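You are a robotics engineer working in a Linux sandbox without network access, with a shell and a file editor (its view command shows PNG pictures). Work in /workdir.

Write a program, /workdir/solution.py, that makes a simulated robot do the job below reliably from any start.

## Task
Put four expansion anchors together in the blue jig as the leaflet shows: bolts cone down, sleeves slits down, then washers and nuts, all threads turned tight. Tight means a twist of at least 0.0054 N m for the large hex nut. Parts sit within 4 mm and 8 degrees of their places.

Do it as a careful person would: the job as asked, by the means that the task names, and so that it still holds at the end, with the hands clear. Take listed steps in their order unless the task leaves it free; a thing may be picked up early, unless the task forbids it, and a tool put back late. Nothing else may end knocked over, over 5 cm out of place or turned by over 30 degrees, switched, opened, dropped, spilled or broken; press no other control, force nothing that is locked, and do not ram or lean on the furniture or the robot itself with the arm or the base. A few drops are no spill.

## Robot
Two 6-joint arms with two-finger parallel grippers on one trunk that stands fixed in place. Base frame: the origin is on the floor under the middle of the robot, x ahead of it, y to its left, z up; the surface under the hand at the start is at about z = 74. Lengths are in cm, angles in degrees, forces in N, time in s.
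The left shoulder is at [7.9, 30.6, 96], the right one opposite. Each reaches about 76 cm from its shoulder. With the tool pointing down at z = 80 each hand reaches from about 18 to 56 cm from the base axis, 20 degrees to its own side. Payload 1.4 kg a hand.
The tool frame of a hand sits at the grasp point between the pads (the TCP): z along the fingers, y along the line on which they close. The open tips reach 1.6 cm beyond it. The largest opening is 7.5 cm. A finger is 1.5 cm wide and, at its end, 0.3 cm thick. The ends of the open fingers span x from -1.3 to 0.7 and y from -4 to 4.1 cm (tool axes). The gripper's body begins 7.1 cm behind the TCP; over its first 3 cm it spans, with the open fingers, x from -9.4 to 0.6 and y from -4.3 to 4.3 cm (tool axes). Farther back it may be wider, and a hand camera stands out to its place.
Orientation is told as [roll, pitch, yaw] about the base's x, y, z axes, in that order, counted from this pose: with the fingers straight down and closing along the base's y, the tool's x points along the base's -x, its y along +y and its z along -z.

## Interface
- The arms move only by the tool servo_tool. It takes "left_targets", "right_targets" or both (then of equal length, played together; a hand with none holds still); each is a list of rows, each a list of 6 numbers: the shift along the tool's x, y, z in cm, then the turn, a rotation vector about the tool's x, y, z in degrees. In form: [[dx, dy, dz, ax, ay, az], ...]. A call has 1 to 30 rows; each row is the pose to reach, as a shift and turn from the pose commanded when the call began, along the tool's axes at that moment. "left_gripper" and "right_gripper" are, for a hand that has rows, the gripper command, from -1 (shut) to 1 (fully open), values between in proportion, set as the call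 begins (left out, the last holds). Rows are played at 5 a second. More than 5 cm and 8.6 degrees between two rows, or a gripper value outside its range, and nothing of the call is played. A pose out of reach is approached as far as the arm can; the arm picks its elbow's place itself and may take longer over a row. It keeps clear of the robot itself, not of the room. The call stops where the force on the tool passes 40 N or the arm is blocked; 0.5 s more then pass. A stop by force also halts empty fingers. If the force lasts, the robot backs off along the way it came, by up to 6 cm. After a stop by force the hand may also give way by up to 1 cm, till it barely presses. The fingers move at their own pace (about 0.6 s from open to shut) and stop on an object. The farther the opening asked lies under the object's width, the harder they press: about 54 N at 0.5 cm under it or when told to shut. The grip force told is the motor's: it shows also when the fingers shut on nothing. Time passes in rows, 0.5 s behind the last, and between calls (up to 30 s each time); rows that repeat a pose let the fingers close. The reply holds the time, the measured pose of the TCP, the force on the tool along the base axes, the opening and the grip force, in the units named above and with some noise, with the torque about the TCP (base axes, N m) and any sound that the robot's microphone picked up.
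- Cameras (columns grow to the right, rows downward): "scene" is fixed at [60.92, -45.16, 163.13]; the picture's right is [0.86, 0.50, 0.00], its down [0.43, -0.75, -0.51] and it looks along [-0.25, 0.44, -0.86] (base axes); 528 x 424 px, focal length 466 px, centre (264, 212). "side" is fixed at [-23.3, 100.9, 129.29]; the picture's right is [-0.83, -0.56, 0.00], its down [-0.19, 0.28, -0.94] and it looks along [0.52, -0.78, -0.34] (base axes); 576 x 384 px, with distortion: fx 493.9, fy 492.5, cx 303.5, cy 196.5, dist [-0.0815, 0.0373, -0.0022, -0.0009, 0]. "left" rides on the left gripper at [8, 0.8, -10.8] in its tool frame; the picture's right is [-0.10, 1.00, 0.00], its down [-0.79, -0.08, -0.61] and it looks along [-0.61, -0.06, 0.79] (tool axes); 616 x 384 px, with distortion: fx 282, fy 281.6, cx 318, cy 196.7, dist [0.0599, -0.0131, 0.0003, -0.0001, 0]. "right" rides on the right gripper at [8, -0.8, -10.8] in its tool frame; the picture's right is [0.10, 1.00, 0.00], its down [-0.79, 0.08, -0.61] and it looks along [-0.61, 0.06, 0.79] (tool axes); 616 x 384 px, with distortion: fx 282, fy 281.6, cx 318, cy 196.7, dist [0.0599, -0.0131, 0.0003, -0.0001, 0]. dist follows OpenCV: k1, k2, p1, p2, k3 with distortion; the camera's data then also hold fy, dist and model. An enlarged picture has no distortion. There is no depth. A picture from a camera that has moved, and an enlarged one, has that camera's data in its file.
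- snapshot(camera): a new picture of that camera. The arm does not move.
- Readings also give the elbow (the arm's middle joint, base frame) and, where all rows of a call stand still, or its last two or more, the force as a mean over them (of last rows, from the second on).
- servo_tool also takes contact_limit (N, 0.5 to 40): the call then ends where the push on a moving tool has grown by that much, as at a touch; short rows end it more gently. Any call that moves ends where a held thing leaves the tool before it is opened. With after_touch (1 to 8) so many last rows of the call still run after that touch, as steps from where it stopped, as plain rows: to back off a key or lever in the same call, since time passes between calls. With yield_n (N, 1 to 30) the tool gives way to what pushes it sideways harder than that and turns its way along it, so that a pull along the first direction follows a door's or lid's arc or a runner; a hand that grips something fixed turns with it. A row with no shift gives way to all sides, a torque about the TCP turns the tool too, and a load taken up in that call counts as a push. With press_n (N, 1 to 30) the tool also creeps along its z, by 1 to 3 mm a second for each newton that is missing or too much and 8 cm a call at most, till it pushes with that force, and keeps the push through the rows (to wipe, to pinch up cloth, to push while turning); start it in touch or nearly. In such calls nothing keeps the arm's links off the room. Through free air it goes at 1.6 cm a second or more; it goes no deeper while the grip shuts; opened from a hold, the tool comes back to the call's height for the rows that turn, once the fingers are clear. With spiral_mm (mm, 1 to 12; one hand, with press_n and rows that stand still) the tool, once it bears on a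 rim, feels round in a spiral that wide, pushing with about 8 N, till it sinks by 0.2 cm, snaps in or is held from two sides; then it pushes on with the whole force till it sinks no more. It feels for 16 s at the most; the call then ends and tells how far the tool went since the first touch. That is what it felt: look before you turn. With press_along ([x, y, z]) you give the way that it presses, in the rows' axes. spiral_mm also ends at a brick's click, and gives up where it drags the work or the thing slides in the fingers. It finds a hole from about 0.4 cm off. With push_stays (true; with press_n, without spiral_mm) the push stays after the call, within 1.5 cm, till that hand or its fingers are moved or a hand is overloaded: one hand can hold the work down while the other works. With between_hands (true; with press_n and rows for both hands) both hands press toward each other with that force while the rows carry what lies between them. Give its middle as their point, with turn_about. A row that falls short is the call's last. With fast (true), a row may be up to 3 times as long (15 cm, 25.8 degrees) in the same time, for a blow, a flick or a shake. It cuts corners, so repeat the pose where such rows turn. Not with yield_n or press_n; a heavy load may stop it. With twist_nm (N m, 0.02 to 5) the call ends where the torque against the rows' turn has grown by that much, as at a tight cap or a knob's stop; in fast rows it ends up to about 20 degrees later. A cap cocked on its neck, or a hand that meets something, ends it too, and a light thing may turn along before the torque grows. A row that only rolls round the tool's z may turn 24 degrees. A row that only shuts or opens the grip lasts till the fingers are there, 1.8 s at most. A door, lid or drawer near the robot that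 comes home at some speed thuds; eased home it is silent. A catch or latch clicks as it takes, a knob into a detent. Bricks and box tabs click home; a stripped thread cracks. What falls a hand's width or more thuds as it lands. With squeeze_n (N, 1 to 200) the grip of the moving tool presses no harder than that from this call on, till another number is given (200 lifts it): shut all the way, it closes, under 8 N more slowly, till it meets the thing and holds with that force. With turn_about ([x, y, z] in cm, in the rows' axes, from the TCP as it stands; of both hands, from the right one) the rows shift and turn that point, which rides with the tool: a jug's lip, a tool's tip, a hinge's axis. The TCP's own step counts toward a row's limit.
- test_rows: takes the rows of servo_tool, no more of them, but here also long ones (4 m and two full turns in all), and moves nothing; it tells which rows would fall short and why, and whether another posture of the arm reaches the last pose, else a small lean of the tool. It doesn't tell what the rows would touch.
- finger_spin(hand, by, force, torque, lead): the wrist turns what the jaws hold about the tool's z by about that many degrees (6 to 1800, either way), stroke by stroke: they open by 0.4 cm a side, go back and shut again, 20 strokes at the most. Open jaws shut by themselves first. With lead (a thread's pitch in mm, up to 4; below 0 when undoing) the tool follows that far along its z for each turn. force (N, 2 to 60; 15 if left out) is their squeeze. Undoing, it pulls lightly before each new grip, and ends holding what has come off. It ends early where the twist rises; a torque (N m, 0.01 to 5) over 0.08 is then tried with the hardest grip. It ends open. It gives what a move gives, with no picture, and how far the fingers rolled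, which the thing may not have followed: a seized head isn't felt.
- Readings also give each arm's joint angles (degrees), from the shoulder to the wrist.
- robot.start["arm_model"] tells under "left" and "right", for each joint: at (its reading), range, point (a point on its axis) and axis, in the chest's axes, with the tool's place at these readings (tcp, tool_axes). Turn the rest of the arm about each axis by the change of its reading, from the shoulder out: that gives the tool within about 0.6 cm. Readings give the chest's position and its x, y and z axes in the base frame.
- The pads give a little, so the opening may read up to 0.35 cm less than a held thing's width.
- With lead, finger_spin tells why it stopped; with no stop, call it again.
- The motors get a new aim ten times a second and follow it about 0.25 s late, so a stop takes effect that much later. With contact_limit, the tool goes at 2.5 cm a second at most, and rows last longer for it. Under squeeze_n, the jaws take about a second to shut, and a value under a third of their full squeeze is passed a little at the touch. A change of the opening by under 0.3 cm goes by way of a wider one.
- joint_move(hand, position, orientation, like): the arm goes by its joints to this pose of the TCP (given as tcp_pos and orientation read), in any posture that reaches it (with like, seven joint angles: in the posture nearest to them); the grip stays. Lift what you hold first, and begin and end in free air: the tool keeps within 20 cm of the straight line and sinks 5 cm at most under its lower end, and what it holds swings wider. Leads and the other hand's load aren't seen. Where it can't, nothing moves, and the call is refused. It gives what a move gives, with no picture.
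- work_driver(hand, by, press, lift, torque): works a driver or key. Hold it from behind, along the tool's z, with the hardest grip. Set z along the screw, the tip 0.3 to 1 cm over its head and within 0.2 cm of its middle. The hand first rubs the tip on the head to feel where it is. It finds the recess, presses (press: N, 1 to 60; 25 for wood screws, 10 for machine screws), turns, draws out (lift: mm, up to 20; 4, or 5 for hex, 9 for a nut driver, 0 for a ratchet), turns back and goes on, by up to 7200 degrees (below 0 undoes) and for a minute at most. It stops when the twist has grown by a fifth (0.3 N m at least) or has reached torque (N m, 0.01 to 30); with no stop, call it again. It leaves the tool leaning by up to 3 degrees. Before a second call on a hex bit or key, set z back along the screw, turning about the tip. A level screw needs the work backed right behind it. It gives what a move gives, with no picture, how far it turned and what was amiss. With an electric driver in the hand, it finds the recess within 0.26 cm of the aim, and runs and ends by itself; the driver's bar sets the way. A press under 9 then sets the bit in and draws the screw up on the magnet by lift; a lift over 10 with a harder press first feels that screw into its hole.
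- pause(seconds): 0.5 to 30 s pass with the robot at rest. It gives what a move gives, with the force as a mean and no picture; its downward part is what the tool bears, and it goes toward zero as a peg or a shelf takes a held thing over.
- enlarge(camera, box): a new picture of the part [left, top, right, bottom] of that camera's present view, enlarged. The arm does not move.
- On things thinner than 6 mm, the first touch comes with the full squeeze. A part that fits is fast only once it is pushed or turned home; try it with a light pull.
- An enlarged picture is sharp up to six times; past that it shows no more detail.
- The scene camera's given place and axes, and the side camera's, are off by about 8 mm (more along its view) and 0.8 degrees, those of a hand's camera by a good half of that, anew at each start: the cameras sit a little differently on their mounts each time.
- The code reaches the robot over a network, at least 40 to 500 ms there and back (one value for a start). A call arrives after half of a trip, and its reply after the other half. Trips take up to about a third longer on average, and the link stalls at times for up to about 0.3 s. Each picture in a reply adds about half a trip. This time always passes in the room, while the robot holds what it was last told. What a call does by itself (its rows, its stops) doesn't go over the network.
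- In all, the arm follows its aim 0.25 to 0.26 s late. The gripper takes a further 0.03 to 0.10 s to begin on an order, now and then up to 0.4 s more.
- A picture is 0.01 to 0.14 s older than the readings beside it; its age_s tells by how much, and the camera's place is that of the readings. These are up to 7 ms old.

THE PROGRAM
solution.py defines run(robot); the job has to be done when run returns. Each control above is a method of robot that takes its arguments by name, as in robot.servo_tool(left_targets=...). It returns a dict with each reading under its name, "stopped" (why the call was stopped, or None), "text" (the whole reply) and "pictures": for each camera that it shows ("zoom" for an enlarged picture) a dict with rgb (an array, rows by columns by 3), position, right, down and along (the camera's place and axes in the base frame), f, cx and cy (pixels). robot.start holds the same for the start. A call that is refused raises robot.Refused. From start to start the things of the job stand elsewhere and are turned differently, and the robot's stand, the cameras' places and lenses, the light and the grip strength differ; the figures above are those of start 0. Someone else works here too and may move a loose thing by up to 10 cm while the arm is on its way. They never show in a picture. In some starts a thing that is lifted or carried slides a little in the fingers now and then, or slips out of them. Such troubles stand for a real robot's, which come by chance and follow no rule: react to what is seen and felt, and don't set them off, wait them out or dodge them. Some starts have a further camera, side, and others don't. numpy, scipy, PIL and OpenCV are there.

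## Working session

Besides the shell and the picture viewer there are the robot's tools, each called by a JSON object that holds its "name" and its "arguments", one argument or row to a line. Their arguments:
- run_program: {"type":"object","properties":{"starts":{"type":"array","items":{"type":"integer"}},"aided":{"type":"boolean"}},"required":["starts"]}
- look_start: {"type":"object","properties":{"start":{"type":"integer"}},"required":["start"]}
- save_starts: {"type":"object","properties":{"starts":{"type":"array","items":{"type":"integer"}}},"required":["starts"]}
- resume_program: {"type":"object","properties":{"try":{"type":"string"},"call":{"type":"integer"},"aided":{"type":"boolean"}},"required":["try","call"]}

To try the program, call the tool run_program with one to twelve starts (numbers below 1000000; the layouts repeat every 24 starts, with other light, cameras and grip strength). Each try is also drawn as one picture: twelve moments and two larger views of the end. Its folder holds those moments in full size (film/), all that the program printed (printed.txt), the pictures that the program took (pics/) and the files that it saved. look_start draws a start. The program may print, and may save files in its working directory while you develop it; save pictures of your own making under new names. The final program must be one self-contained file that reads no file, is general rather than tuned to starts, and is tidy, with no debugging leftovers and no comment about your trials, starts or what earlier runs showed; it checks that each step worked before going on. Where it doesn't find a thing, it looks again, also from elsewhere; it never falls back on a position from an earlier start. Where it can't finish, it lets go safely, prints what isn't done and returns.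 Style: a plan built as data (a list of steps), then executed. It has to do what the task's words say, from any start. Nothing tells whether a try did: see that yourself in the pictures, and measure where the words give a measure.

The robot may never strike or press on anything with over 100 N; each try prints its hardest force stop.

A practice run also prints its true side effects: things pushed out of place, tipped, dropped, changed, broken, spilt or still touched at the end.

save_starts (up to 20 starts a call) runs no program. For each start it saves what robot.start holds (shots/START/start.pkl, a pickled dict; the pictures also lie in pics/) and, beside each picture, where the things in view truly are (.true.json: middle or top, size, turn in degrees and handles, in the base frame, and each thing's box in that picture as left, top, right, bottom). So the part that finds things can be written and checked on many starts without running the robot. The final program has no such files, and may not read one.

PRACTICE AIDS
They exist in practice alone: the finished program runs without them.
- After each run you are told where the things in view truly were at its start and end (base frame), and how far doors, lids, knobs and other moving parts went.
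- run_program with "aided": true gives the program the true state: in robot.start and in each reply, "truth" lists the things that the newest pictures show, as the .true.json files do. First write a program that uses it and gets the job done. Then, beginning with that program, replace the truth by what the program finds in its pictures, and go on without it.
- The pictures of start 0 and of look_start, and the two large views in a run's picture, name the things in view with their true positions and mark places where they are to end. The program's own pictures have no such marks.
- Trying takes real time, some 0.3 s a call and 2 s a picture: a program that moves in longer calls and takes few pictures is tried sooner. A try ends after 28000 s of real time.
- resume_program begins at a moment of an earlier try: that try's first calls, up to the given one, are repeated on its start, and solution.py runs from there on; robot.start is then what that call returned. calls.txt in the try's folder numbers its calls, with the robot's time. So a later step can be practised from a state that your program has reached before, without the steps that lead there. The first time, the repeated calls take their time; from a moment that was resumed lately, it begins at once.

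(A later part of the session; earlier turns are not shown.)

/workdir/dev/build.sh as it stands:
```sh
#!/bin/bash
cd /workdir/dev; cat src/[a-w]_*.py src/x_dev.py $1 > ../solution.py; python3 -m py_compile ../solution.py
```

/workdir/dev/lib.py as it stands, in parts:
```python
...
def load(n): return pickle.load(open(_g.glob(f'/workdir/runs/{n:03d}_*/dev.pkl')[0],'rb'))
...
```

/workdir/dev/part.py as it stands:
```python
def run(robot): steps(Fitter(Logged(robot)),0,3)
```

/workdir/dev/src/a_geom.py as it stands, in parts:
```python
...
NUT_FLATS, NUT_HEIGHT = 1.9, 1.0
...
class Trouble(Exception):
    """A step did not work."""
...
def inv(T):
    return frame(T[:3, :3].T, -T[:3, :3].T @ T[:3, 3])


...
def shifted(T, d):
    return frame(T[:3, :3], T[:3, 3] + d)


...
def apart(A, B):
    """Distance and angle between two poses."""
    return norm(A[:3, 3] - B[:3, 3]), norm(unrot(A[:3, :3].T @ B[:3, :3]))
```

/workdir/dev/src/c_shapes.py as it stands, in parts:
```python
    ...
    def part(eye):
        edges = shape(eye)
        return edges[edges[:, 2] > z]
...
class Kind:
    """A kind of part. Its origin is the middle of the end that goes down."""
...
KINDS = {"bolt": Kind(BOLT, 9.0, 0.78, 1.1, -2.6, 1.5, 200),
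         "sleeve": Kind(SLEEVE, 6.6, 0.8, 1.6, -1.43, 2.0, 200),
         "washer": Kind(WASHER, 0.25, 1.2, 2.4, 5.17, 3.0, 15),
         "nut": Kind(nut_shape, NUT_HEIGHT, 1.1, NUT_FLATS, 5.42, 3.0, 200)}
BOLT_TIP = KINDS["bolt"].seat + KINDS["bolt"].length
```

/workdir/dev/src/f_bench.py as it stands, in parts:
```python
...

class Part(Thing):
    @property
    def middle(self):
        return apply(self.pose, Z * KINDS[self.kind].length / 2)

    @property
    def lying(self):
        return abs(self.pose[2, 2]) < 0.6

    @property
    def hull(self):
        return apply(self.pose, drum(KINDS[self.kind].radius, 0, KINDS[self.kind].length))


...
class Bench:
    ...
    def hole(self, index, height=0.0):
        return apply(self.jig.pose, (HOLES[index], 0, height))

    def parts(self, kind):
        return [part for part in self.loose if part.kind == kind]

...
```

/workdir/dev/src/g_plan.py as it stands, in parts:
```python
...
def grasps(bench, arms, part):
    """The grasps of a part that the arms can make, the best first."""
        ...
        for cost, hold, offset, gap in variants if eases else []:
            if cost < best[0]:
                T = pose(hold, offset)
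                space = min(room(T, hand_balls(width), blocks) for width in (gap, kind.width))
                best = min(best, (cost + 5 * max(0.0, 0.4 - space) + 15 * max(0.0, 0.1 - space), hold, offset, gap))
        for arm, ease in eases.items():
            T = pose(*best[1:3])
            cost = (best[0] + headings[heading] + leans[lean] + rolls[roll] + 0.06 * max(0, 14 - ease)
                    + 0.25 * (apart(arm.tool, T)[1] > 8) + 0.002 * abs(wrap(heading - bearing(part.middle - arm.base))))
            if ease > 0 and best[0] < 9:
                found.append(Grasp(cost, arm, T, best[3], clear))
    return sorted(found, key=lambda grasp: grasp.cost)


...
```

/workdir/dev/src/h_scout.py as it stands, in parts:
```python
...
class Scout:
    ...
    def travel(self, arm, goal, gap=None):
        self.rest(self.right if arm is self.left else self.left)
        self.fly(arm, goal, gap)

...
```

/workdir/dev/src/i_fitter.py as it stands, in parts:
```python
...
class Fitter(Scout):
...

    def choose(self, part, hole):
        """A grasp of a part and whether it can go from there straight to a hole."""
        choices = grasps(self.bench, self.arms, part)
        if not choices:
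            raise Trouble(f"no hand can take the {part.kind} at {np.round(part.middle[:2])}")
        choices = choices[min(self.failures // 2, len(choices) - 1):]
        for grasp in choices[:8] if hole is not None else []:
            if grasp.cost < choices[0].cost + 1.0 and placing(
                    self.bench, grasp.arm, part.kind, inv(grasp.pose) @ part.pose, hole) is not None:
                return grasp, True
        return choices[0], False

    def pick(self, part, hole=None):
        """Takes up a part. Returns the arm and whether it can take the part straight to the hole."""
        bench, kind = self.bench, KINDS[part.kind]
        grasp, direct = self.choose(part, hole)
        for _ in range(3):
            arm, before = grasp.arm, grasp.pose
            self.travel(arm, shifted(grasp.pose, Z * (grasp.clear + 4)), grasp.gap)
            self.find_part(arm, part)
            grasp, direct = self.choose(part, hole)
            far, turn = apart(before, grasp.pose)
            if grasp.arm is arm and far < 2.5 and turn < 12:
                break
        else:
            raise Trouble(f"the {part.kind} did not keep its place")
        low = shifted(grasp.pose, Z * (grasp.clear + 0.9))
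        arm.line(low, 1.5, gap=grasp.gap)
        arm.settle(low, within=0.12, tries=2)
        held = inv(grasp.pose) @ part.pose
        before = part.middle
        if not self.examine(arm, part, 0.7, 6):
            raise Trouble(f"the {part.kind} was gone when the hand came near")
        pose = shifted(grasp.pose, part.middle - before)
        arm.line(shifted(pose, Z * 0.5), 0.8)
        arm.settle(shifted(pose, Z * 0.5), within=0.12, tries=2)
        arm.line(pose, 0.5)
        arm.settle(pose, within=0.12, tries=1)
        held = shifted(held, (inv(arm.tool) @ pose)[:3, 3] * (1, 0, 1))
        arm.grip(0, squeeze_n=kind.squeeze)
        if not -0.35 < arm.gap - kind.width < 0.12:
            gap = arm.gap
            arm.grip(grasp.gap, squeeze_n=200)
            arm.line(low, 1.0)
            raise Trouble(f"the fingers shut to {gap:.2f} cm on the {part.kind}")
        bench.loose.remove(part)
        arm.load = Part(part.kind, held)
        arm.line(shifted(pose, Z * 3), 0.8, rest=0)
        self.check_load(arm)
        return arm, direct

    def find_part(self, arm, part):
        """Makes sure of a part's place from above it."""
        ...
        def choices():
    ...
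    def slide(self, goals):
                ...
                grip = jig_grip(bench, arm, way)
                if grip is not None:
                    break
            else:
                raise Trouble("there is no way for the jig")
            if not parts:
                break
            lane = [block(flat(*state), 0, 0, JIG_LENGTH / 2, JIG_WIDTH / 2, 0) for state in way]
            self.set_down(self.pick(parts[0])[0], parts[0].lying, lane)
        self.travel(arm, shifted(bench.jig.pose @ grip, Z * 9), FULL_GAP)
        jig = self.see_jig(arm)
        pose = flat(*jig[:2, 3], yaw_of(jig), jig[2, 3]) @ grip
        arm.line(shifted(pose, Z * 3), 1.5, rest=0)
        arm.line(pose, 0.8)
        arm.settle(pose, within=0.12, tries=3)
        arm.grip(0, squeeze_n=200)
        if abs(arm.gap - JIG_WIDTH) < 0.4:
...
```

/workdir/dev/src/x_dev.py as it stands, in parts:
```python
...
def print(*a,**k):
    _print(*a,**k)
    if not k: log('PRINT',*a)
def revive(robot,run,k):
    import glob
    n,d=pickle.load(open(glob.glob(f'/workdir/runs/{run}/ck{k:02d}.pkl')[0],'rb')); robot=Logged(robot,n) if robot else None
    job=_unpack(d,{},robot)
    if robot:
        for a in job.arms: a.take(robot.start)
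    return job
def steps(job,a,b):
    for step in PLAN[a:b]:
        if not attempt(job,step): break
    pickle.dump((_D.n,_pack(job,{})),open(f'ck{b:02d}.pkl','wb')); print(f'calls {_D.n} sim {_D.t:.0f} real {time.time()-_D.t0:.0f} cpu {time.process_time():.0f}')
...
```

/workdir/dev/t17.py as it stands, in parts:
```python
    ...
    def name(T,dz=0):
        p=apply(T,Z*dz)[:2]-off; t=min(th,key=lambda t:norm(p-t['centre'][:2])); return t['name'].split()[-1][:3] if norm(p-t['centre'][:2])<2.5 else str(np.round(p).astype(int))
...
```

View /workdir/dev/m.png

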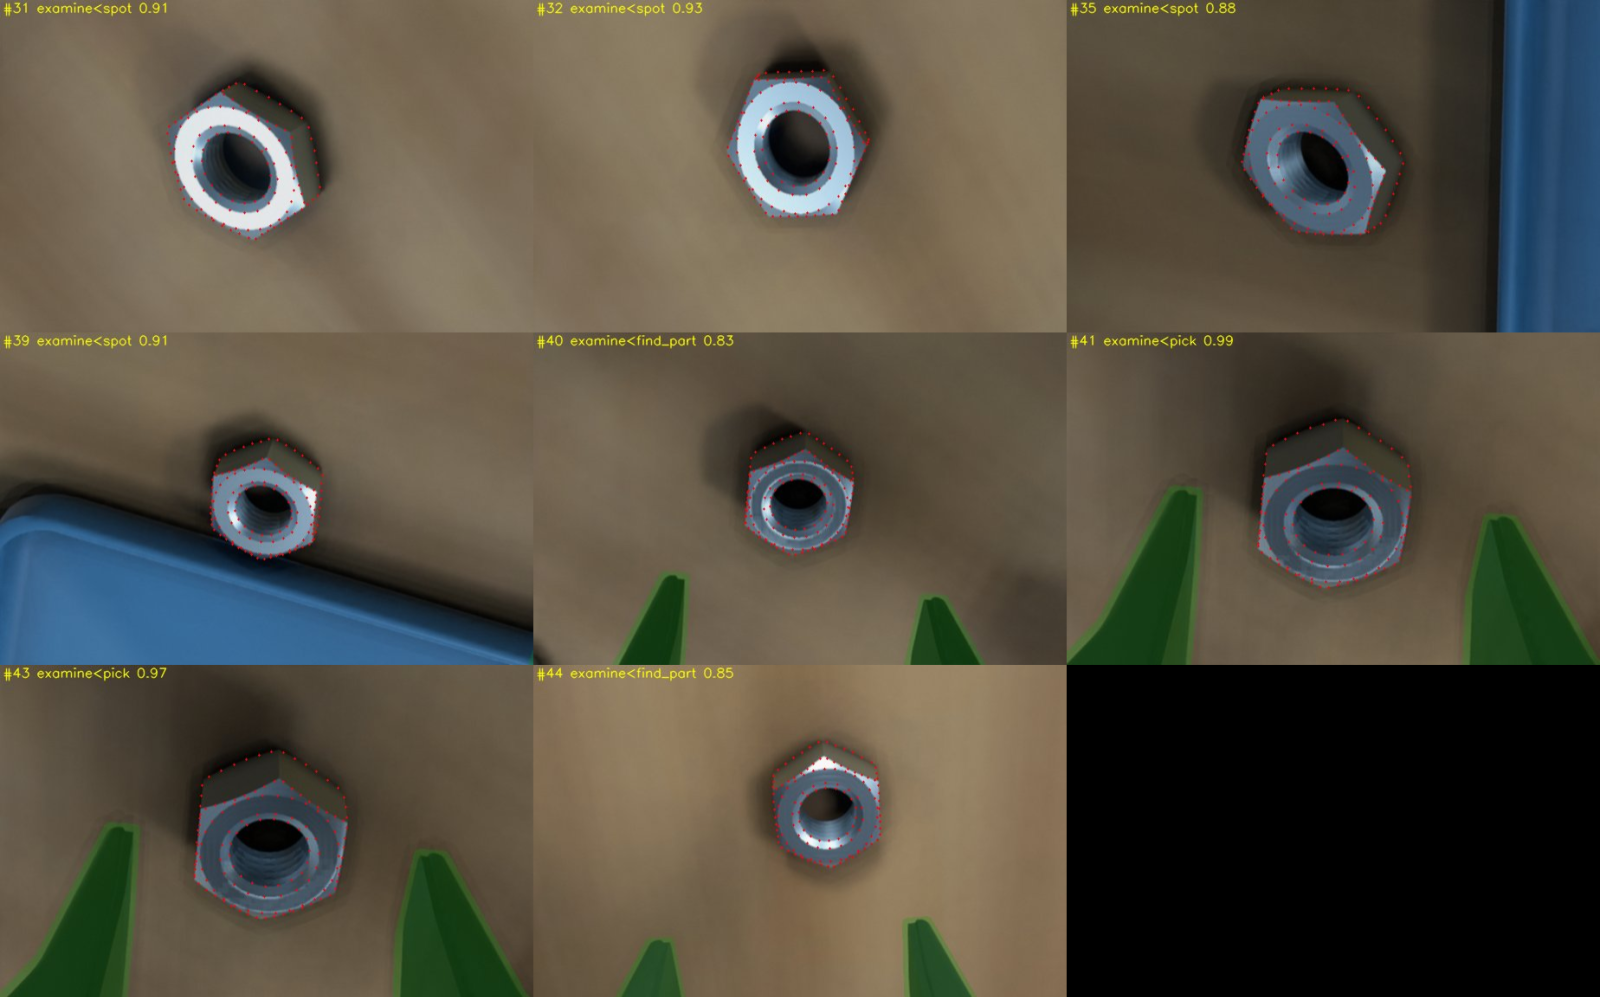

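```bash
cd /workdir && ls runs; grep -n -i -E "gap" runs/0*/printed.txt | grep -v 016 | cut -c1-200 | tail -40
```

```text
003_start8
004_start0
005_start0
006_start0
007_start0
008_start0
009_start0
010_start0
011_start0
012_start0
013_start0
014_start0
015_start1
015_start11
015_start16
015_start17
015_start22
015_start3
016_start0
runs/011_start0/printed.txt:24:at t=313 at [ 45.85 -15.38  76.47] F [0.1 0.4 0.6] gap 3.79  
runs/011_start0/printed.txt:25:shut t=316 at [ 45.76 -15.41  76.24] F [ 0.4 -0.8 -0.2] gap 2.33  
runs/011_start0/printed.txt:34:in 84.81 t=348 at [27.49 -5.92 84.1 ] F [-0.3  0.8  0.9] gap 2.33  
runs/011_start0/printed.txt:38:shut t=364 at [ 51.42 -19.8   80.33] F [ 0.9 -0.1 -0.1] gap 1.51  
runs/011_start0/printed.txt:47:in 89.88 t=392 at [26.99  0.56 88.71] F [-1.2 -0.5  0.5] gap 1.5  
runs/011_start0/printed.txt:48:deep t=394 at [26.9   0.52 83.01] F [ 0.5  0.1 -0.1] gap 1.5  
runs/011_start0/printed.txt:52:at t=408 at [ 45.86 -20.06  76.52] F [-0.1  0.   0.6] gap 3.79  
runs/011_start0/printed.txt:53:shut t=410 at [ 45.86 -20.06  76.44] F [ 0.1 -0.7  0.1] gap 2.28  
runs/011_start0/printed.txt:61:in 84.96 t=441 at [26.9   0.85 84.41] F [-1.   0.1 -0.2] gap 2.28  
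runs/011_start0/printed.txt:67:at t=462 at [ 34.5  -28.25  75.94] F [-1.5 -0.3  8.3] gap 3.38  
runs/011_start0/printed.txt:68:shut t=464 at [ 34.54 -28.32  75.88] F [-1.8 -1.2  9. ] gap 2.07  
runs/011_start0/printed.txt:77:low t=494 at [27.39 -5.76 86.03] F [-0.4 -0.2  0.2] gap 2.07  
runs/012_start0/printed.txt:2:dz 0 t=495 at [27.32 -5.84 85.86] F [0.5 0.6 1.5] gap 2.08  
runs/012_start0/printed.txt:4:dz -0.3 t=496 at [27.31 -5.83 85.85] F [0.3 0.6 2.5] gap 2.08  
runs/012_start0/printed.txt:6:dz -0.6 t=498 at [27.32 -5.83 85.83] F [-0.6 -0.3  5.4] gap 2.08  
runs/012_start0/printed.txt:8:dz -0.9 t=500 at [27.3  -5.83 85.81] F [ 0.4 -0.3  6.6] gap 2.08  
runs/012_start0/printed.txt:11:spin t=516 at [27.29 -5.62 85.69] F [-0.5  0.3 -0.2] gap 3.33  fingers rolled: 120.0 strokes: 3
runs/012_start0/printed.txt:14:spin t=558 at [27.51 -5.97 85.39] F [0.2 0.5 0.3] gap 3.34  fingers rolled: 600.0 strokes: 5
runs/012_start0/printed.txt:17:spin t=608 at [27.24 -5.67 84.86] F [-0.3  0.  -0.2] gap 3.4  fingers rolled: 600.0 strokes: 5
runs/012_start0/printed.txt:20:spin t=650 at [27.34 -6.03 84.4 ] F [ 0.1 -0.1 -0.1] gap 3.41  fingers rolled: 600.0 strokes: 5
runs/012_start0/printed.txt:23:spin t=692 at [27.14 -6.32 84.03] F [0.6 0.3 0.1] gap 3.51  fingers rolled: 600.0 strokes: 5
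runs/013_start0/printed.txt:1:   nut 0.41 0.95 [-0.3  -0.34 -2.6  27.36 -5.73 83.3 ] washer 0.94 [27.42 -5.68 82.63] gap 0.426
runs/013_start0/printed.txt:2:at t=615 at [27.42 -5.67 85.33] F [-0.1  0.3  0.7] gap 3.33  
runs/013_start0/printed.txt:5:spin {'by': 240} t=633 at [27.5  -5.89 84.89] F [-0.1  0.  -0.1] gap 3.34  fingers rolled: 240.0 strokes: 3
runs/013_start0/printed.txt:7:   nut 0.47 0.92 [-0.39 -0.02 -2.36 27.52 -5.79 83.1 ] washer 0.62 [27.55 -5.78 82.78] gap 0.073
runs/013_start0/printed.txt:8:at t=641 at [27.51 -5.78 85.09] F [-0.5  0.3  0.1] gap 3.34  
runs/013_start0/printed.txt:11:spin {'by': 240} t=659 at [27.51 -5.83 84.73] F [-0.9  0.2 -0.8] gap 3.34  fingers rolled: 240.0 strokes: 3
runs/013_start0/printed.txt:13:   nut 0.5 0.95 [-0.39  0.05 -1.87 27.5  -5.83 83.01] washer 0.63 [27.54 -5.82 82.79] gap -0.037
runs/013_start0/printed.txt:14:at t=667 at [27.52 -5.9  85.08] F [-0.3  0.2 -0.3] gap 3.34  
runs/013_start0/printed.txt:17:spin {'by': 240} t=686 at [27.47 -5.9  84.73] F [-1.2 -0.4 -0.5] gap 3.34  fingers rolled: 240.0 strokes: 3
runs/013_start0/printed.txt:19:   nut 0.5 0.92 [-0.42  0.09 -0.42 27.54 -5.82 82.97] washer 0.56 [27.56 -5.8  82.85] gap -0.13
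runs/013_start0/printed.txt:20:at t=694 at [27.52 -5.86 84.85] F [-0.3 -0.2 -0.3] gap 3.34  
runs/013_start0/printed.txt:23:spin {'by': 240, 'torque': 0.01} t=706 at [27.56 -5.98 84.71] F [0.2 0.2 0.4] gap 3.42 the twist at the wrist rose to the torque asked for fingers rolled: 1.0 strokes: 2
runs/013_start0/printed.txt:25:   nut 0.46 0.95 [-0.32 -0.46 -2.47 27.33 -5.73 83.03] washer 0.62 [27.38 -5.67 82.76] gap 0.025
runs/013_start0/printed.txt:26:at t=713 at [27.33 -5.77 85.01] F [ 0.  -0.4  0.3] gap 3.42  
runs/013_start0/printed.txt:29:spin {'by': 240, 'torque': 0.03} t=731 at [27.27 -5.86 84.74] F [-0.1  0.2  0.2] gap 3.43 the twist at the wrist rose to the torque asked for fingers rolled: 80.0 stroke
runs/013_start0/printed.txt:31:   nut 0.46 0.94 [-0.29  0.26 37.63 27.49 -5.81 82.95] washer 0.53 [27.48 -5.77 82.85] gap -0.143
runs/013_start0/printed.txt:32:at t=738 at [27.49 -5.89 84.89] F [ 0.2 -0.1  0.9] gap 3.43  
runs/013_start0/printed.txt:35:spin {'by': 240, 'torque': 0.2} t=757 at [27.5  -5.82 84.61] F [-0.4  0.8 -0.7] gap 3.43  fingers rolled: 240.0 strokes: 3
runs/013_start0/printed.txt:37:   nut 0.46 0.91 [-0.22  0.32 38.94 27.48 -5.85 82.94] washer 0.59 [27.47 -5.82 82.59] gap 0.102
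```

```bash
cd /workdir && cut -c1-200 runs/014_start0/printed.txt | head -50; sed -n 60,80p runs/011_start0/printed.txt | cut -c1-200; sed -n 35,60p runs/013_start0/printed.txt | cut -c1-200; grep -n -i "nut" runs/014_start0/solution.py | tail -30 | cut -c1-220
```

```text
-- (0.4, 0) 0.8
pressed 0.14 5.5 off [0.  0.1 1.6] boltz 79.3 tilt 2 2 yaw -103.0 -20.0
turned -0.03 off [0.  0.1 1.5] boltz 79.3 tilt 2 2 yaw -104.0 -139.0
tug 0.51 off [0.  0.1 1.5] boltz 79.8 tilt 2 2 yaw -104.0 -139.0
undone off [1.  0.8 2.7] boltz 79.3 tilt 0 0 yaw -102.0 -20.0
-- (0, -0.3) 0.8
pressed 0.12 5.3 off [0.  0.  1.6] boltz 79.3 tilt 0 0 yaw -103.0 -20.0
turned -0.01 off [0.  0.1 1.5] boltz 79.3 tilt 0 0 yaw -103.0 -140.0
tug 0.32 off [0.  0.1 1.6] boltz 79.6 tilt 1 1 yaw -103.0 -140.0
undone off [0.  0.  1.6] boltz 80.0 tilt 0 0 yaw 8.0 -20.0
-- (0.25, 0) 0.8
pressed 0.07 5.6 off [0.1 0.  1.5] boltz 79.3 tilt 2 1 yaw 8.0 -20.0
turned -0.03 off [0.1 0.  1.5] boltz 79.3 tilt 2 2 yaw 8.0 -140.0
tug 0.39 off [0.1 0.  1.5] boltz 79.7 tilt 2 2 yaw 7.0 -140.0
undone off [0.1 0.  1.5] boltz 80.2 tilt 2 2 yaw 30.0 -20.0
-- (0, 0.2) 0.8
pressed 0.06 4.9 off [0.1 0.1 1.5] boltz 79.3 tilt 2 2 yaw 30.0 -20.0
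turned -0.05 off [0.1 0.  1.4] boltz 79.3 tilt 2 2 yaw 30.0 -140.0
tug 0.27 off [0.1 0.1 1.4] boltz 79.6 tilt 2 2 yaw 30.0 -140.0
undone off [0.1 0.1 1.5] boltz 80.0 tilt 2 2 yaw 70.0 -20.0
-- (0, 0) 0.1
pressed 0.23 -0.7 off [0.  0.1 1.5] boltz 79.4 tilt 1 1 yaw 70.0 -20.0
turned -0.01 off [0.1 0.1 1.5] boltz 79.3 tilt 1 1 yaw 4.0 -140.0
tug 0.61 off [0.1 0.1 1.5] boltz 79.9 tilt 1 1 yaw 3.0 -140.0
undone off [0.  0.  1.5] boltz 80.4 tilt 1 1 yaw 122.0 -20.0
-- (0, 0) 0.8
pressed 0.03 4.8 off [0.  0.  1.5] boltz 79.3 tilt 1 1 yaw 122.0 -20.0
turned -0.11 off [0.  0.1 1.4] boltz 79.3 tilt 1 1 yaw 121.0 -140.0
tug 0.39 off [0.1 0.1 1.4] boltz 79.8 tilt 1 1 yaw 121.0 -140.0
undone off [-0.1  0.   1.4] boltz 80.2 tilt 1 1 yaw -121.0 -20.0
   settle [-14 -13 -32] [ 6  6 14] [1 1 9] [ 4 -1  7] [5 4 6] [ -6  -3 -10] lag [-0.01  0.    0.01]
in 84.96 t=441 at [26.9   0.85 84.41] F [-1.   0.1 -0.2] gap 2.28  
[([27.5, 0.1, 82.7], -115.0, 0)]
nut 0.54 0.92 [ -0.09   0.12  10.48  34.78 -28.32  73.91]
   settle [-3  2 -9] lag [0. 0. 0.]
nut 0.53 0.96 [ -0.07   0.09  10.84  34.79 -28.2   73.88]
   settle [-15  11 -63] [-13   9 -58] [ -7   9 -51] [ -5   9 -49] [  7   8 -33] [  8   8 -31] lag [-0.21  0.46 -1.  ]
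at t=462 at [ 34.5  -28.25  75.94] F [-1.5 -0.3  8.3] gap 3.38  
shut t=464 at [ 34.54 -28.32  75.88] F [-1.8 -1.2  9. ] gap 2.07  
jig 0.83 [-0.19  0.07 92.13 27.25  4.16 77.24] [27.61 -5.72 83.66]
nu part 0.42 0.91 [-0.34  0.01  2.09] tilt [-0.15 -1.33  0.  ] bolt 0.58 1.0 [27.64 -5.61 83.66] err [ 0.29 -0.04 -0.34]
   settle [13 -3 -9] [2 1 2] lag [ 0.11 -0.03 -0.07]
nu part 0.43 0.92 [-0.34  0.01  2.1 ] tilt [ 0.21 -1.51  0.  ] bolt 0.66 1.0 [27.64 -5.61 83.66] err [0.11 0.03 0.04]
   settle [-9  2 25] [ 2  3 12] [3 4 2] [2 4 2] lag [0.1  0.09 0.28]
nu part 0.44 0.93 [-0.34  0.01  2.1 ] tilt [ 0.12 -0.01  0.  ] bolt 0.61 1.0 [27.58 -5.51 83.66] err [-0.09  0.04 -0.12]
   settle [-14   0 -25] [ -3 -13  -9] [ 5 -7  0] [10  4  9] lag [ 0.08 -0.05  0.07]
   settle [ -8 -10 -22] [2 5 1] [3 5 1] [2 7 4] [4 5 4] [-4 -3  2] lag [ 0.08  0.01 -0.01]
low t=494 at [27.39 -5.76 86.03] F [-0.4 -0.2  0.2] gap 2.07  
spin {'by': 240, 'torque': 0.2} t=757 at [27.5  -5.82 84.61] F [-0.4  0.8 -0.7] gap 3.43  fingers rolled: 240.0 strokes: 3
[ 45.6  25.8 104.1  50.2  89.2  10.9] [('bolt', 79.3, 37.0, 0), ('eeve', 79.3, 119.0, 0), ('sher', 82.7, 58.0, 0), (' nut', 83.4, 98.0, 0)]
   nut 0.46 0.91 [-0.22  0.32 38.94 27.48 -5.85 82.94] washer 0.59 [27.47 -5.82 82.59] gap 0.102
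17:NUT_FLATS, NUT_HEIGHT = 1.9, 1.0
400:def nut_shape(eye):
401:    """The nut, from the middle of its underside, with two flats facing along y."""
403:    corners = np.array([level(turn) for turn in turns]) * NUT_FLATS / math.sqrt(3)
404:    faces = [eye @ level(turn + 30) > NUT_FLATS / 2 for turn in turns]
405:    top = Z * NUT_HEIGHT
406:    edges = [ring(0.91, NUT_HEIGHT, 30), ring(0.645, NUT_HEIGHT, 18), ring(0.525, NUT_HEIGHT - 0.08, 18)]
794:def nuts(robot,cam='right'):
797:    return 'off',np.array(d[' nut']['centre'])-d['sher']['centre'],'boltz',d['bolt']['centre'][2],'tilt',d['bolt']['tilt'],d[' nut']['tilt'],'yaw',d['bolt']['yaw'],d[' nut']['yaw']
807:            R.line(shifted(Q,-Z*press),.3); print('pressed',round(R.place[2]-P[2,3],2),R.force[2],*nuts(robot))
808:            R.play([about(shifted(Q,-Z*press),c,-a) for a in list(range(8,121,8))+[120]]); print('turned',round(R.place[2]-P[2,3],2),*nuts(robot))
809:            Q2=about(Q,c,-120); R.line(shifted(Q2,Z*.8),.3); print('tug',round(R.place[2]-P[2,3],2),*nuts(robot)); keep('tug',R.look(top,4.5))
810:            R.play([about(shifted(Q,Z*.8),c,-a) for a in range(112,-17,-8)]); R.line(shifted(Q,Z*1.0)); print('undone',*nuts(robot))
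```

```bash
cd /workdir && grep -n -E "1\.(7[5-9]|8[0-9]) *$|gap 1\.[78]" runs/0*/printed.txt | grep -v 015_ | cut -c1-200 | head; echo; grep -n -i "nut" runs/00[4-9]*/printed.txt | cut -c1-220 | head -20; ls dev | head -80
```

```text
base.py
build.sh
cal0.pkl
exp1.py
exp2.py
exp3.py
exp4.py
exp5.py
exp6.py
exp7.py
fing.py
fing2.py
fits.py
lib.py
list.py
m.png
mont.py
part.py
scenes0.png
scenes1.png
show.py
src
surv.pkl
t1.py
t10.py
t11.py
t12.py
t13.py
t14.py
t15.py
t16.py
t17.py
t18.py
t19.py
t2.py
t20.py
t3.py
t4.py
t5.py
t6.py
t7.py
t8.py
t9.py
v0.py
```

```bash
cd /workdir && python3 - <<'E'
import re
def sub(f,a,b,n=1):
    s=open(f).read(); assert s.count(a)>=1,(f,a); open(f,'w').write(s.replace(a,b) if n==0 else s.replace(a,b,n))
sub('dev/src/c_shapes.py','Kind(nut_shape, NUT_HEIGHT, 1.1, NUT_FLATS, 5.42, 3.0, 200)','Kind(nut_shape, NUT_HEIGHT, 1.1, 2.1, 5.42, 3.0, 200)')
sub('dev/src/f_bench.py','''class Part(Thing):
    @property
    def middle''','''class Part(Thing):
    tried = ()          # tool poses at which the fingers failed to take it

    @property
    def middle''')
sub('dev/src/g_plan.py','''                    + 0.25 * (apart(arm.tool, T)[1] > 8) + 0.002''','''                    + 0.7 * sum(apart(other, T)[1] < 15 for other in part.tried)
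                    + 0.3 * (apart(arm.tool, T)[1] > 8) + 0.002''')
sub('dev/src/i_fitter.py','''        """A grasp of a part and whether it can go from there straight to a hole."""''','''        """A grasp of a part; if it costs little more, one that can go straight to the hole."""''')
sub('dev/src/i_fitter.py','''        choices = choices[min(self.failures // 2, len(choices) - 1):]
''','')
sub('dev/src/i_fitter.py','''                return grasp, True
        return choices[0], False''','''                return grasp
        return choices[0]''')
sub('dev/src/i_fitter.py','''        """Takes up a part. Returns the arm and whether it can take the part straight to the hole."""
        bench, kind = self.bench, KINDS[part.kind]
        grasp, direct = self.choose(part, hole)
        for _ in range(3):
            arm, before = grasp.arm, grasp.pose
            self.travel(arm, shifted(grasp.pose, Z * (grasp.clear + 4)), grasp.gap)
            self.find_part(arm, part)
            grasp, direct = self.choose(part, hole)
            far, turn = apart(before, grasp.pose)
            if grasp.arm is arm and far < 2.5 and turn < 12:
                break
        else:
            raise Trouble(f"the {part.kind} did not keep its place")
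''','''        """Takes up a part, and returns the arm that holds it."""
        bench, kind = self.bench, KINDS[part.kind]
        grasp = self.choose(self.arms, part, hole)
        for last in (False, False, True):
            arm, before, held = grasp.arm, grasp.pose, inv(grasp.pose) @ part.pose
            self.travel(arm, shifted(grasp.pose, Z * (grasp.clear + 4)), grasp.gap)
            self.find_part(arm, part)
            far, turn = apart(before, part.pose @ inv(held))
            grasp = self.choose([arm] if far < 2.5 else self.arms, part, hole)
            far, turn = apart(before, grasp.pose)
            if grasp.arm is arm and far < 2.5 and (turn < 12 or last):
                break
        else:
            raise Trouble(f"the {part.kind} did not keep its place")
''')
sub('dev/src/i_fitter.py','def choose(self, part, hole):','def choose(self, arms, part, hole):')
sub('dev/src/i_fitter.py','grasps(self.bench, self.arms, part)','grasps(self.bench, arms, part)')
sub('dev/src/i_fitter.py','''            gap = arm.gap
''','''            gap, part.tried = arm.gap, (*part.tried, pose)
''')
sub('dev/src/i_fitter.py','return arm, direct','return arm')
sub('dev/src/i_fitter.py','self.pick(parts[0])[0]','self.pick(parts[0])')
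E
cat > dev/ed.py <<'E'
def sub(f,a,b,n=1):
    import glob
    f=glob.glob(f'/workdir/dev/src/{f}_*.py')[0] if len(f)==1 else f
    s=open(f).read(); assert s.count(a)==1 or (n==0 and s.count(a)),(f,s.count(a),a); open(f,'w').write(s.replace(a,b))
E
cat > dev/res.sh <<'E'
#!/bin/bash
# res.sh RUN K B : resume from checkpoint K of RUN to step B
cd /workdir/dev; echo "def run(robot): steps(revive(robot,'$1',$2),$2,$3)" > part.py; bash build.sh part.py
python3 -c "
import pickle;print('call',pickle.load(open('/workdir/runs/$1/ck%02d.pkl'%$2,'rb'))[0])" 2>/dev/null || python3 - <<P
import pickletools
for op,a,p in pickletools.genops(open('/workdir/runs/$1/ck%02d.pkl'%$2,'rb').read()):
    if op.name.startswith('BININT'): print('call',a); break
P
E
bash dev/res.sh 016_start0 1 4
```

```text
call 62
```

{"name": "resume_program", "arguments": {
  "try": "016_start0",
  "call": 62,
  "aided": true
}}

```text
start 0: the program ran to its end; ended at 343 s after 117 calls; force stops 0; side effects: none; picture: runs/017_start0/film.png
truly, at the start (base frame, cm): blue anchor jig middle [38.5, 7.4, 75.7], turned 14.0 degrees; large cone bolt middle [40.1, 31.3, 76.0], turned 4.0 degrees; long slit sleeve middle [51.8, -16.1, 77.7], turned -90.0 degrees; large washer middle [45.8, -16.1, 75.4], turned -90.0 degrees; large cone bolt middle [44.6, 31.6, 76.0], turned -176.0 degrees; long slit sleeve middle [51.8, -20.7, 77.7], turned -70.0 degrees; large washer middle [45.8, -20.7, 75.4], turned -90.0 degrees; large cone bolt middle [48.9, 31.9, 76.0], turned 4.0 degrees; long slit sleeve middle [51.8, -25.3, 77.7], turned -50.0 degrees; large washer middle [45.8, -25.3, 75.4], turned -90.0 degrees; large cone bolt middle [53.3, 32.2, 76.0], turned 4.0 degrees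; long slit sleeve middle [51.8, -29.9, 77.7], turned -30.0 degrees; large washer middle [45.8, -29.9, 75.4], turned -90.0 degrees; large hex nut middle [43.3, -36.4, 74.5], turned -78.0 degrees; large hex nut middle [35.8, -8.5, 74.5], turned 117.0 degrees; large hex nut middle [34.5, -28.7, 74.5], turned -110.0 degrees
truly, at the end (base frame, cm): blue anchor jig middle [28.5, 0.9, 75.7], turned -89.0 degrees; large cone bolt middle [40.1, 31.3, 76.0], turned 4.0 degrees; long slit sleeve middle [51.8, -16.1, 77.7], turned -90.0 degrees; large washer middle [45.8, -16.1, 75.4], turned -90.0 degrees; large cone bolt middle [44.6, 31.6, 76.0], turned -176.0 degrees; long slit sleeve middle [51.8, -20.7, 77.7], turned -70.0 degrees; large washer middle [45.8, -20.7, 75.4], turned -90.0 degrees; large cone bolt middle [48.9, 31.9, 76.0], turned 4.0 degrees; long slit sleeve middle [51.8, -25.3, 77.7], turned -50.0 degrees; large washer middle [45.8, -25.3, 75.4], turned -90.0 degrees; large cone bolt middle [53.3, 32.2, 76.0], turned 4.0 degrees; long slit sleeve middle [51.8, -29.9, 77.7], turned -30.0 degrees; large washer middle [45.8, -29.9, 75.4], turned -90.0 degrees; large hex nut middle [43.3, -36.4, 74.5], turned -78.0 degrees; large hex nut middle [34.5, -10.0, 74.5], turned 131.0 degrees; large hex nut middle [34.5, -28.7, 74.5], turned -110.0 degrees
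fetch jig: the jig did not come along
fetch jig: the jig did not come along
fetch jig: the jig did not come along
fetch jig: the jig did not come along
fetch jig: the jig did not come along
fetch jig: the jig did not come along
fetch jig: the jig did not come along
fetch jig: the jig did not come along
calls 179 sim 343 real 323 cpu 18
```

```bash
cd /workdir && cut -c1-200 runs/017_start0/log.txt | head -60
```

```text
  62     0s ===== step 1 ('fetch_jig',) real 98 cpu 1
  62     0s slide function
  62     0s  pick nut@[27.61 -5.9  74.48]
  62     0s   choose -> grasp(right [27.33 -6.07 75.78]h31l-0 gap 3.7 cost 0.3)
  62     0s   fly right [27.33 -6.07 80.58]h31l-0 3.70
  64   136s   fit#1 examine<find_part 0.81 n138 at [27.49 -6.05 74.02] yaw 31 tilt 0.2 s0.52
  64   136s   choose -> grasp(right [27.22 -6.22 75.82]h31l-0 gap 3.7 cost 0.0)
  67   140s   fit#2 examine<pick 0.98 n138 at [27.45 -6.06 74.07] yaw 31 tilt 0.3 s0.49
  70   145s   grip 0.0 -> 2.09 at [27.21 -6.23 75.83] lag [-0.13 -0.07 -0.24]
  71   147s  set_down right False ((38.37, 8.31, -0.97, -0.25), (37.52, 8.28, -0.99, -0.13), (36.68, 8.25, -1.00, 0.00), (35.84, 8.22, -0.99, 0.13))
  71   147s   fly right [ 25.66 -21.64  78.78]h23l-0 None
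  73   150s   fit#3 feel<set_down 0.93 n115 at [ 25.93 -21.51  76.89] yaw 23 tilt 0.4 s0.41
  73   150s   felt shift [ 0.03 -0.01 -0.07] turn [-0.32  0.01  0.04]
  75   154s   release right
  76   155s    grip 3.5 -> 3.45 at [ 25.88 -21.89  75.75] lag [0. 0. 0.]
  78   157s   fit#4 examine<set_down 0.76 n138 at [ 25.96 -21.49  73.98] yaw 23 tilt 0.2 s0.50
  78   157s  fly right [ 28. -39.  98.]h-20l-0
  79   163s  fly left [37.7   8.13 85.8 ]h15l-0 7.50
  81   167s  fit#5 refit<see 0.97 n179 at [38.45  8.19 77.38] yaw -165 tilt 0.3 s0.54
  85   174s  grip 0.0 -> 4.98 at [37.78  7.98 76.67] lag [-0.09  0.11 -0.12]
  93   199s  grip 7.5 -> 7.49 at [29.83 -3.89 76.34] lag [0. 0. 0.]
  95   201s  fit#6 refit<see 0.95 n104 at [28.26  1.62 77.4 ] yaw 92 tilt 0.2 s0.32
  95   201s PRINT fetch jig: the jig did not come along
  96   203s grip 7.5 -> 7.48 at [30.94 -8.35 86.58] lag [0. 0. 0.]
  96   203s slide function
  96   203s  fly left [28.24  2.3  85.8 ]h-88l-0 7.50
  98   207s  fit#7 refit<see 0.97 n134 at [28.47  1.64 77.57] yaw 92 tilt 0.4 s0.41
 104   216s  grip 0.0 -> 0.00 at [28.26 -4.1  79.08] lag [-1.  1. -1.]
 105   218s  grip 7.5 -> 7.46 at [31.34 -4.51 79.54] lag [-1.  1. -1.]
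 107   221s  fit#8 refit<see 0.92 n75 at [28.27  1.73 77.48] yaw 92 tilt 0.2 s0.28
 107   221s PRINT fetch jig: the jig did not come along
 108   223s grip 7.5 -> 7.50 at [31.34 -7.6  88.79] lag [-1.  1. -1.]
 108   223s slide function
 108   223s  fly left [28.24  2.41 85.8 ]h-88l-0 7.50
 110   227s  fit#9 refit<see 0.95 n135 at [28.36  1.59 77.56] yaw 92 tilt 0.3 s0.41
 116   236s  grip 0.0 -> 0.00 at [27.99 -4.   79.1 ] lag [-1.  1. -1.]
 117   238s  grip 7.5 -> 7.48 at [31.05 -4.42 79.51] lag [-1.  1. -1.]
 119   241s  fit#10 refit<see 0.92 n77 at [28.24  1.63 77.51] yaw 92 tilt 0.2 s0.28
 119   241s PRINT fetch jig: the jig did not come along
 120   244s grip 7.5 -> 7.48 at [31.02 -7.46 88.58] lag [-1.  1. -1.]
 120   244s slide function
 120   244s  fly left [28.22  2.31 85.8 ]h-88l-0 7.50
 122   248s  fit#11 refit<see 0.96 n133 at [28.39  1.6  77.55] yaw 92 tilt 0.4 s0.41
 128   257s  grip 0.0 -> 0.02 at [28.31 -4.05 79.08] lag [-1.  1. -1.]
 129   259s  grip 7.5 -> 7.45 at [31.29 -4.47 79.51] lag [-1.  1. -1.]
 131   262s  fit#12 refit<see 0.91 n80 at [28.3   1.73 77.5 ] yaw 92 tilt 0.4 s0.28
 131   262s PRINT fetch jig: the jig did not come along
 132   264s grip 7.5 -> 7.46 at [31.4  -7.54 88.6 ] lag [-1.  1. -1.]
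 132   264s slide function
 132   264s  fly left [28.28  2.41 85.8 ]h-88l-0 7.50
 134   268s  fit#13 refit<see 0.97 n135 at [28.39  1.61 77.53] yaw 92 tilt 0.3 s0.41
 140   277s  grip 0.0 -> 0.03 at [28.19 -3.98 79.08] lag [-1.  1. -1.]
 141   279s  grip 7.5 -> 7.49 at [31.27 -4.35 79.53] lag [-1.  1. -1.]
 143   282s  fit#14 refit<see 0.92 n77 at [28.26  1.71 77.48] yaw 92 tilt 0.3 s0.28
 143   282s PRINT fetch jig: the jig did not come along
 144   284s grip 7.5 -> 7.53 at [31.28 -7.57 88.59] lag [-1.  1. -1.]
 144   284s slide function
 144   284s  fly left [28.23  2.4  85.8 ]h-88l-0 7.50
 146   288s  fit#15 refit<see 0.95 n135 at [28.41  1.64 77.54] yaw 92 tilt 0.4 s0.42
 152   297s  grip 0.0 -> 0.02 at [28.14 -3.91 79.08] lag [-1.  1. -1.]
```

View /workdir/runs/017_start0/film.png

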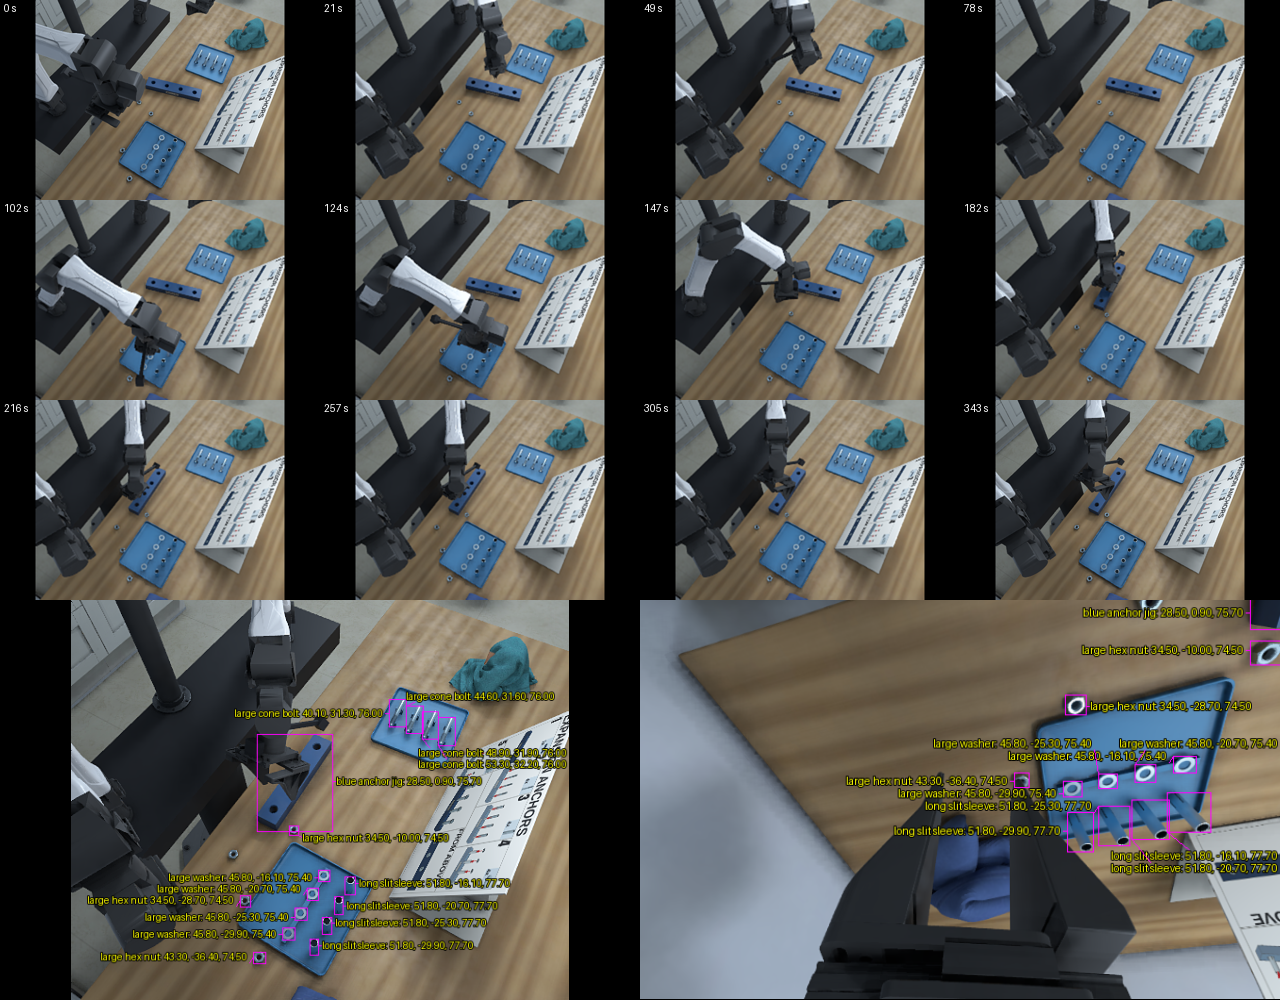

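```bash
cd /workdir && sed -n 80,96p runs/017_start0/calls.txt; grep -n "def slide" -A25 dev/exp*.py | head -60
```

```text
80 167.2 s servo_tool
81 167.4 s snapshot
82 169.6 s servo_tool
83 171.5 s servo_tool
84 172.5 s servo_tool
85 174.3 s servo_tool
86 181.7 s servo_tool
87 188.2 s servo_tool
88 190.5 s servo_tool
89 192.1 s servo_tool
90 193.7 s servo_tool
91 195.3 s servo_tool
92 196.7 s servo_tool
93 198.6 s servo_tool
94 201.0 s servo_tool
95 201.3 s snapshot
96 203.3 s servo_tool
```

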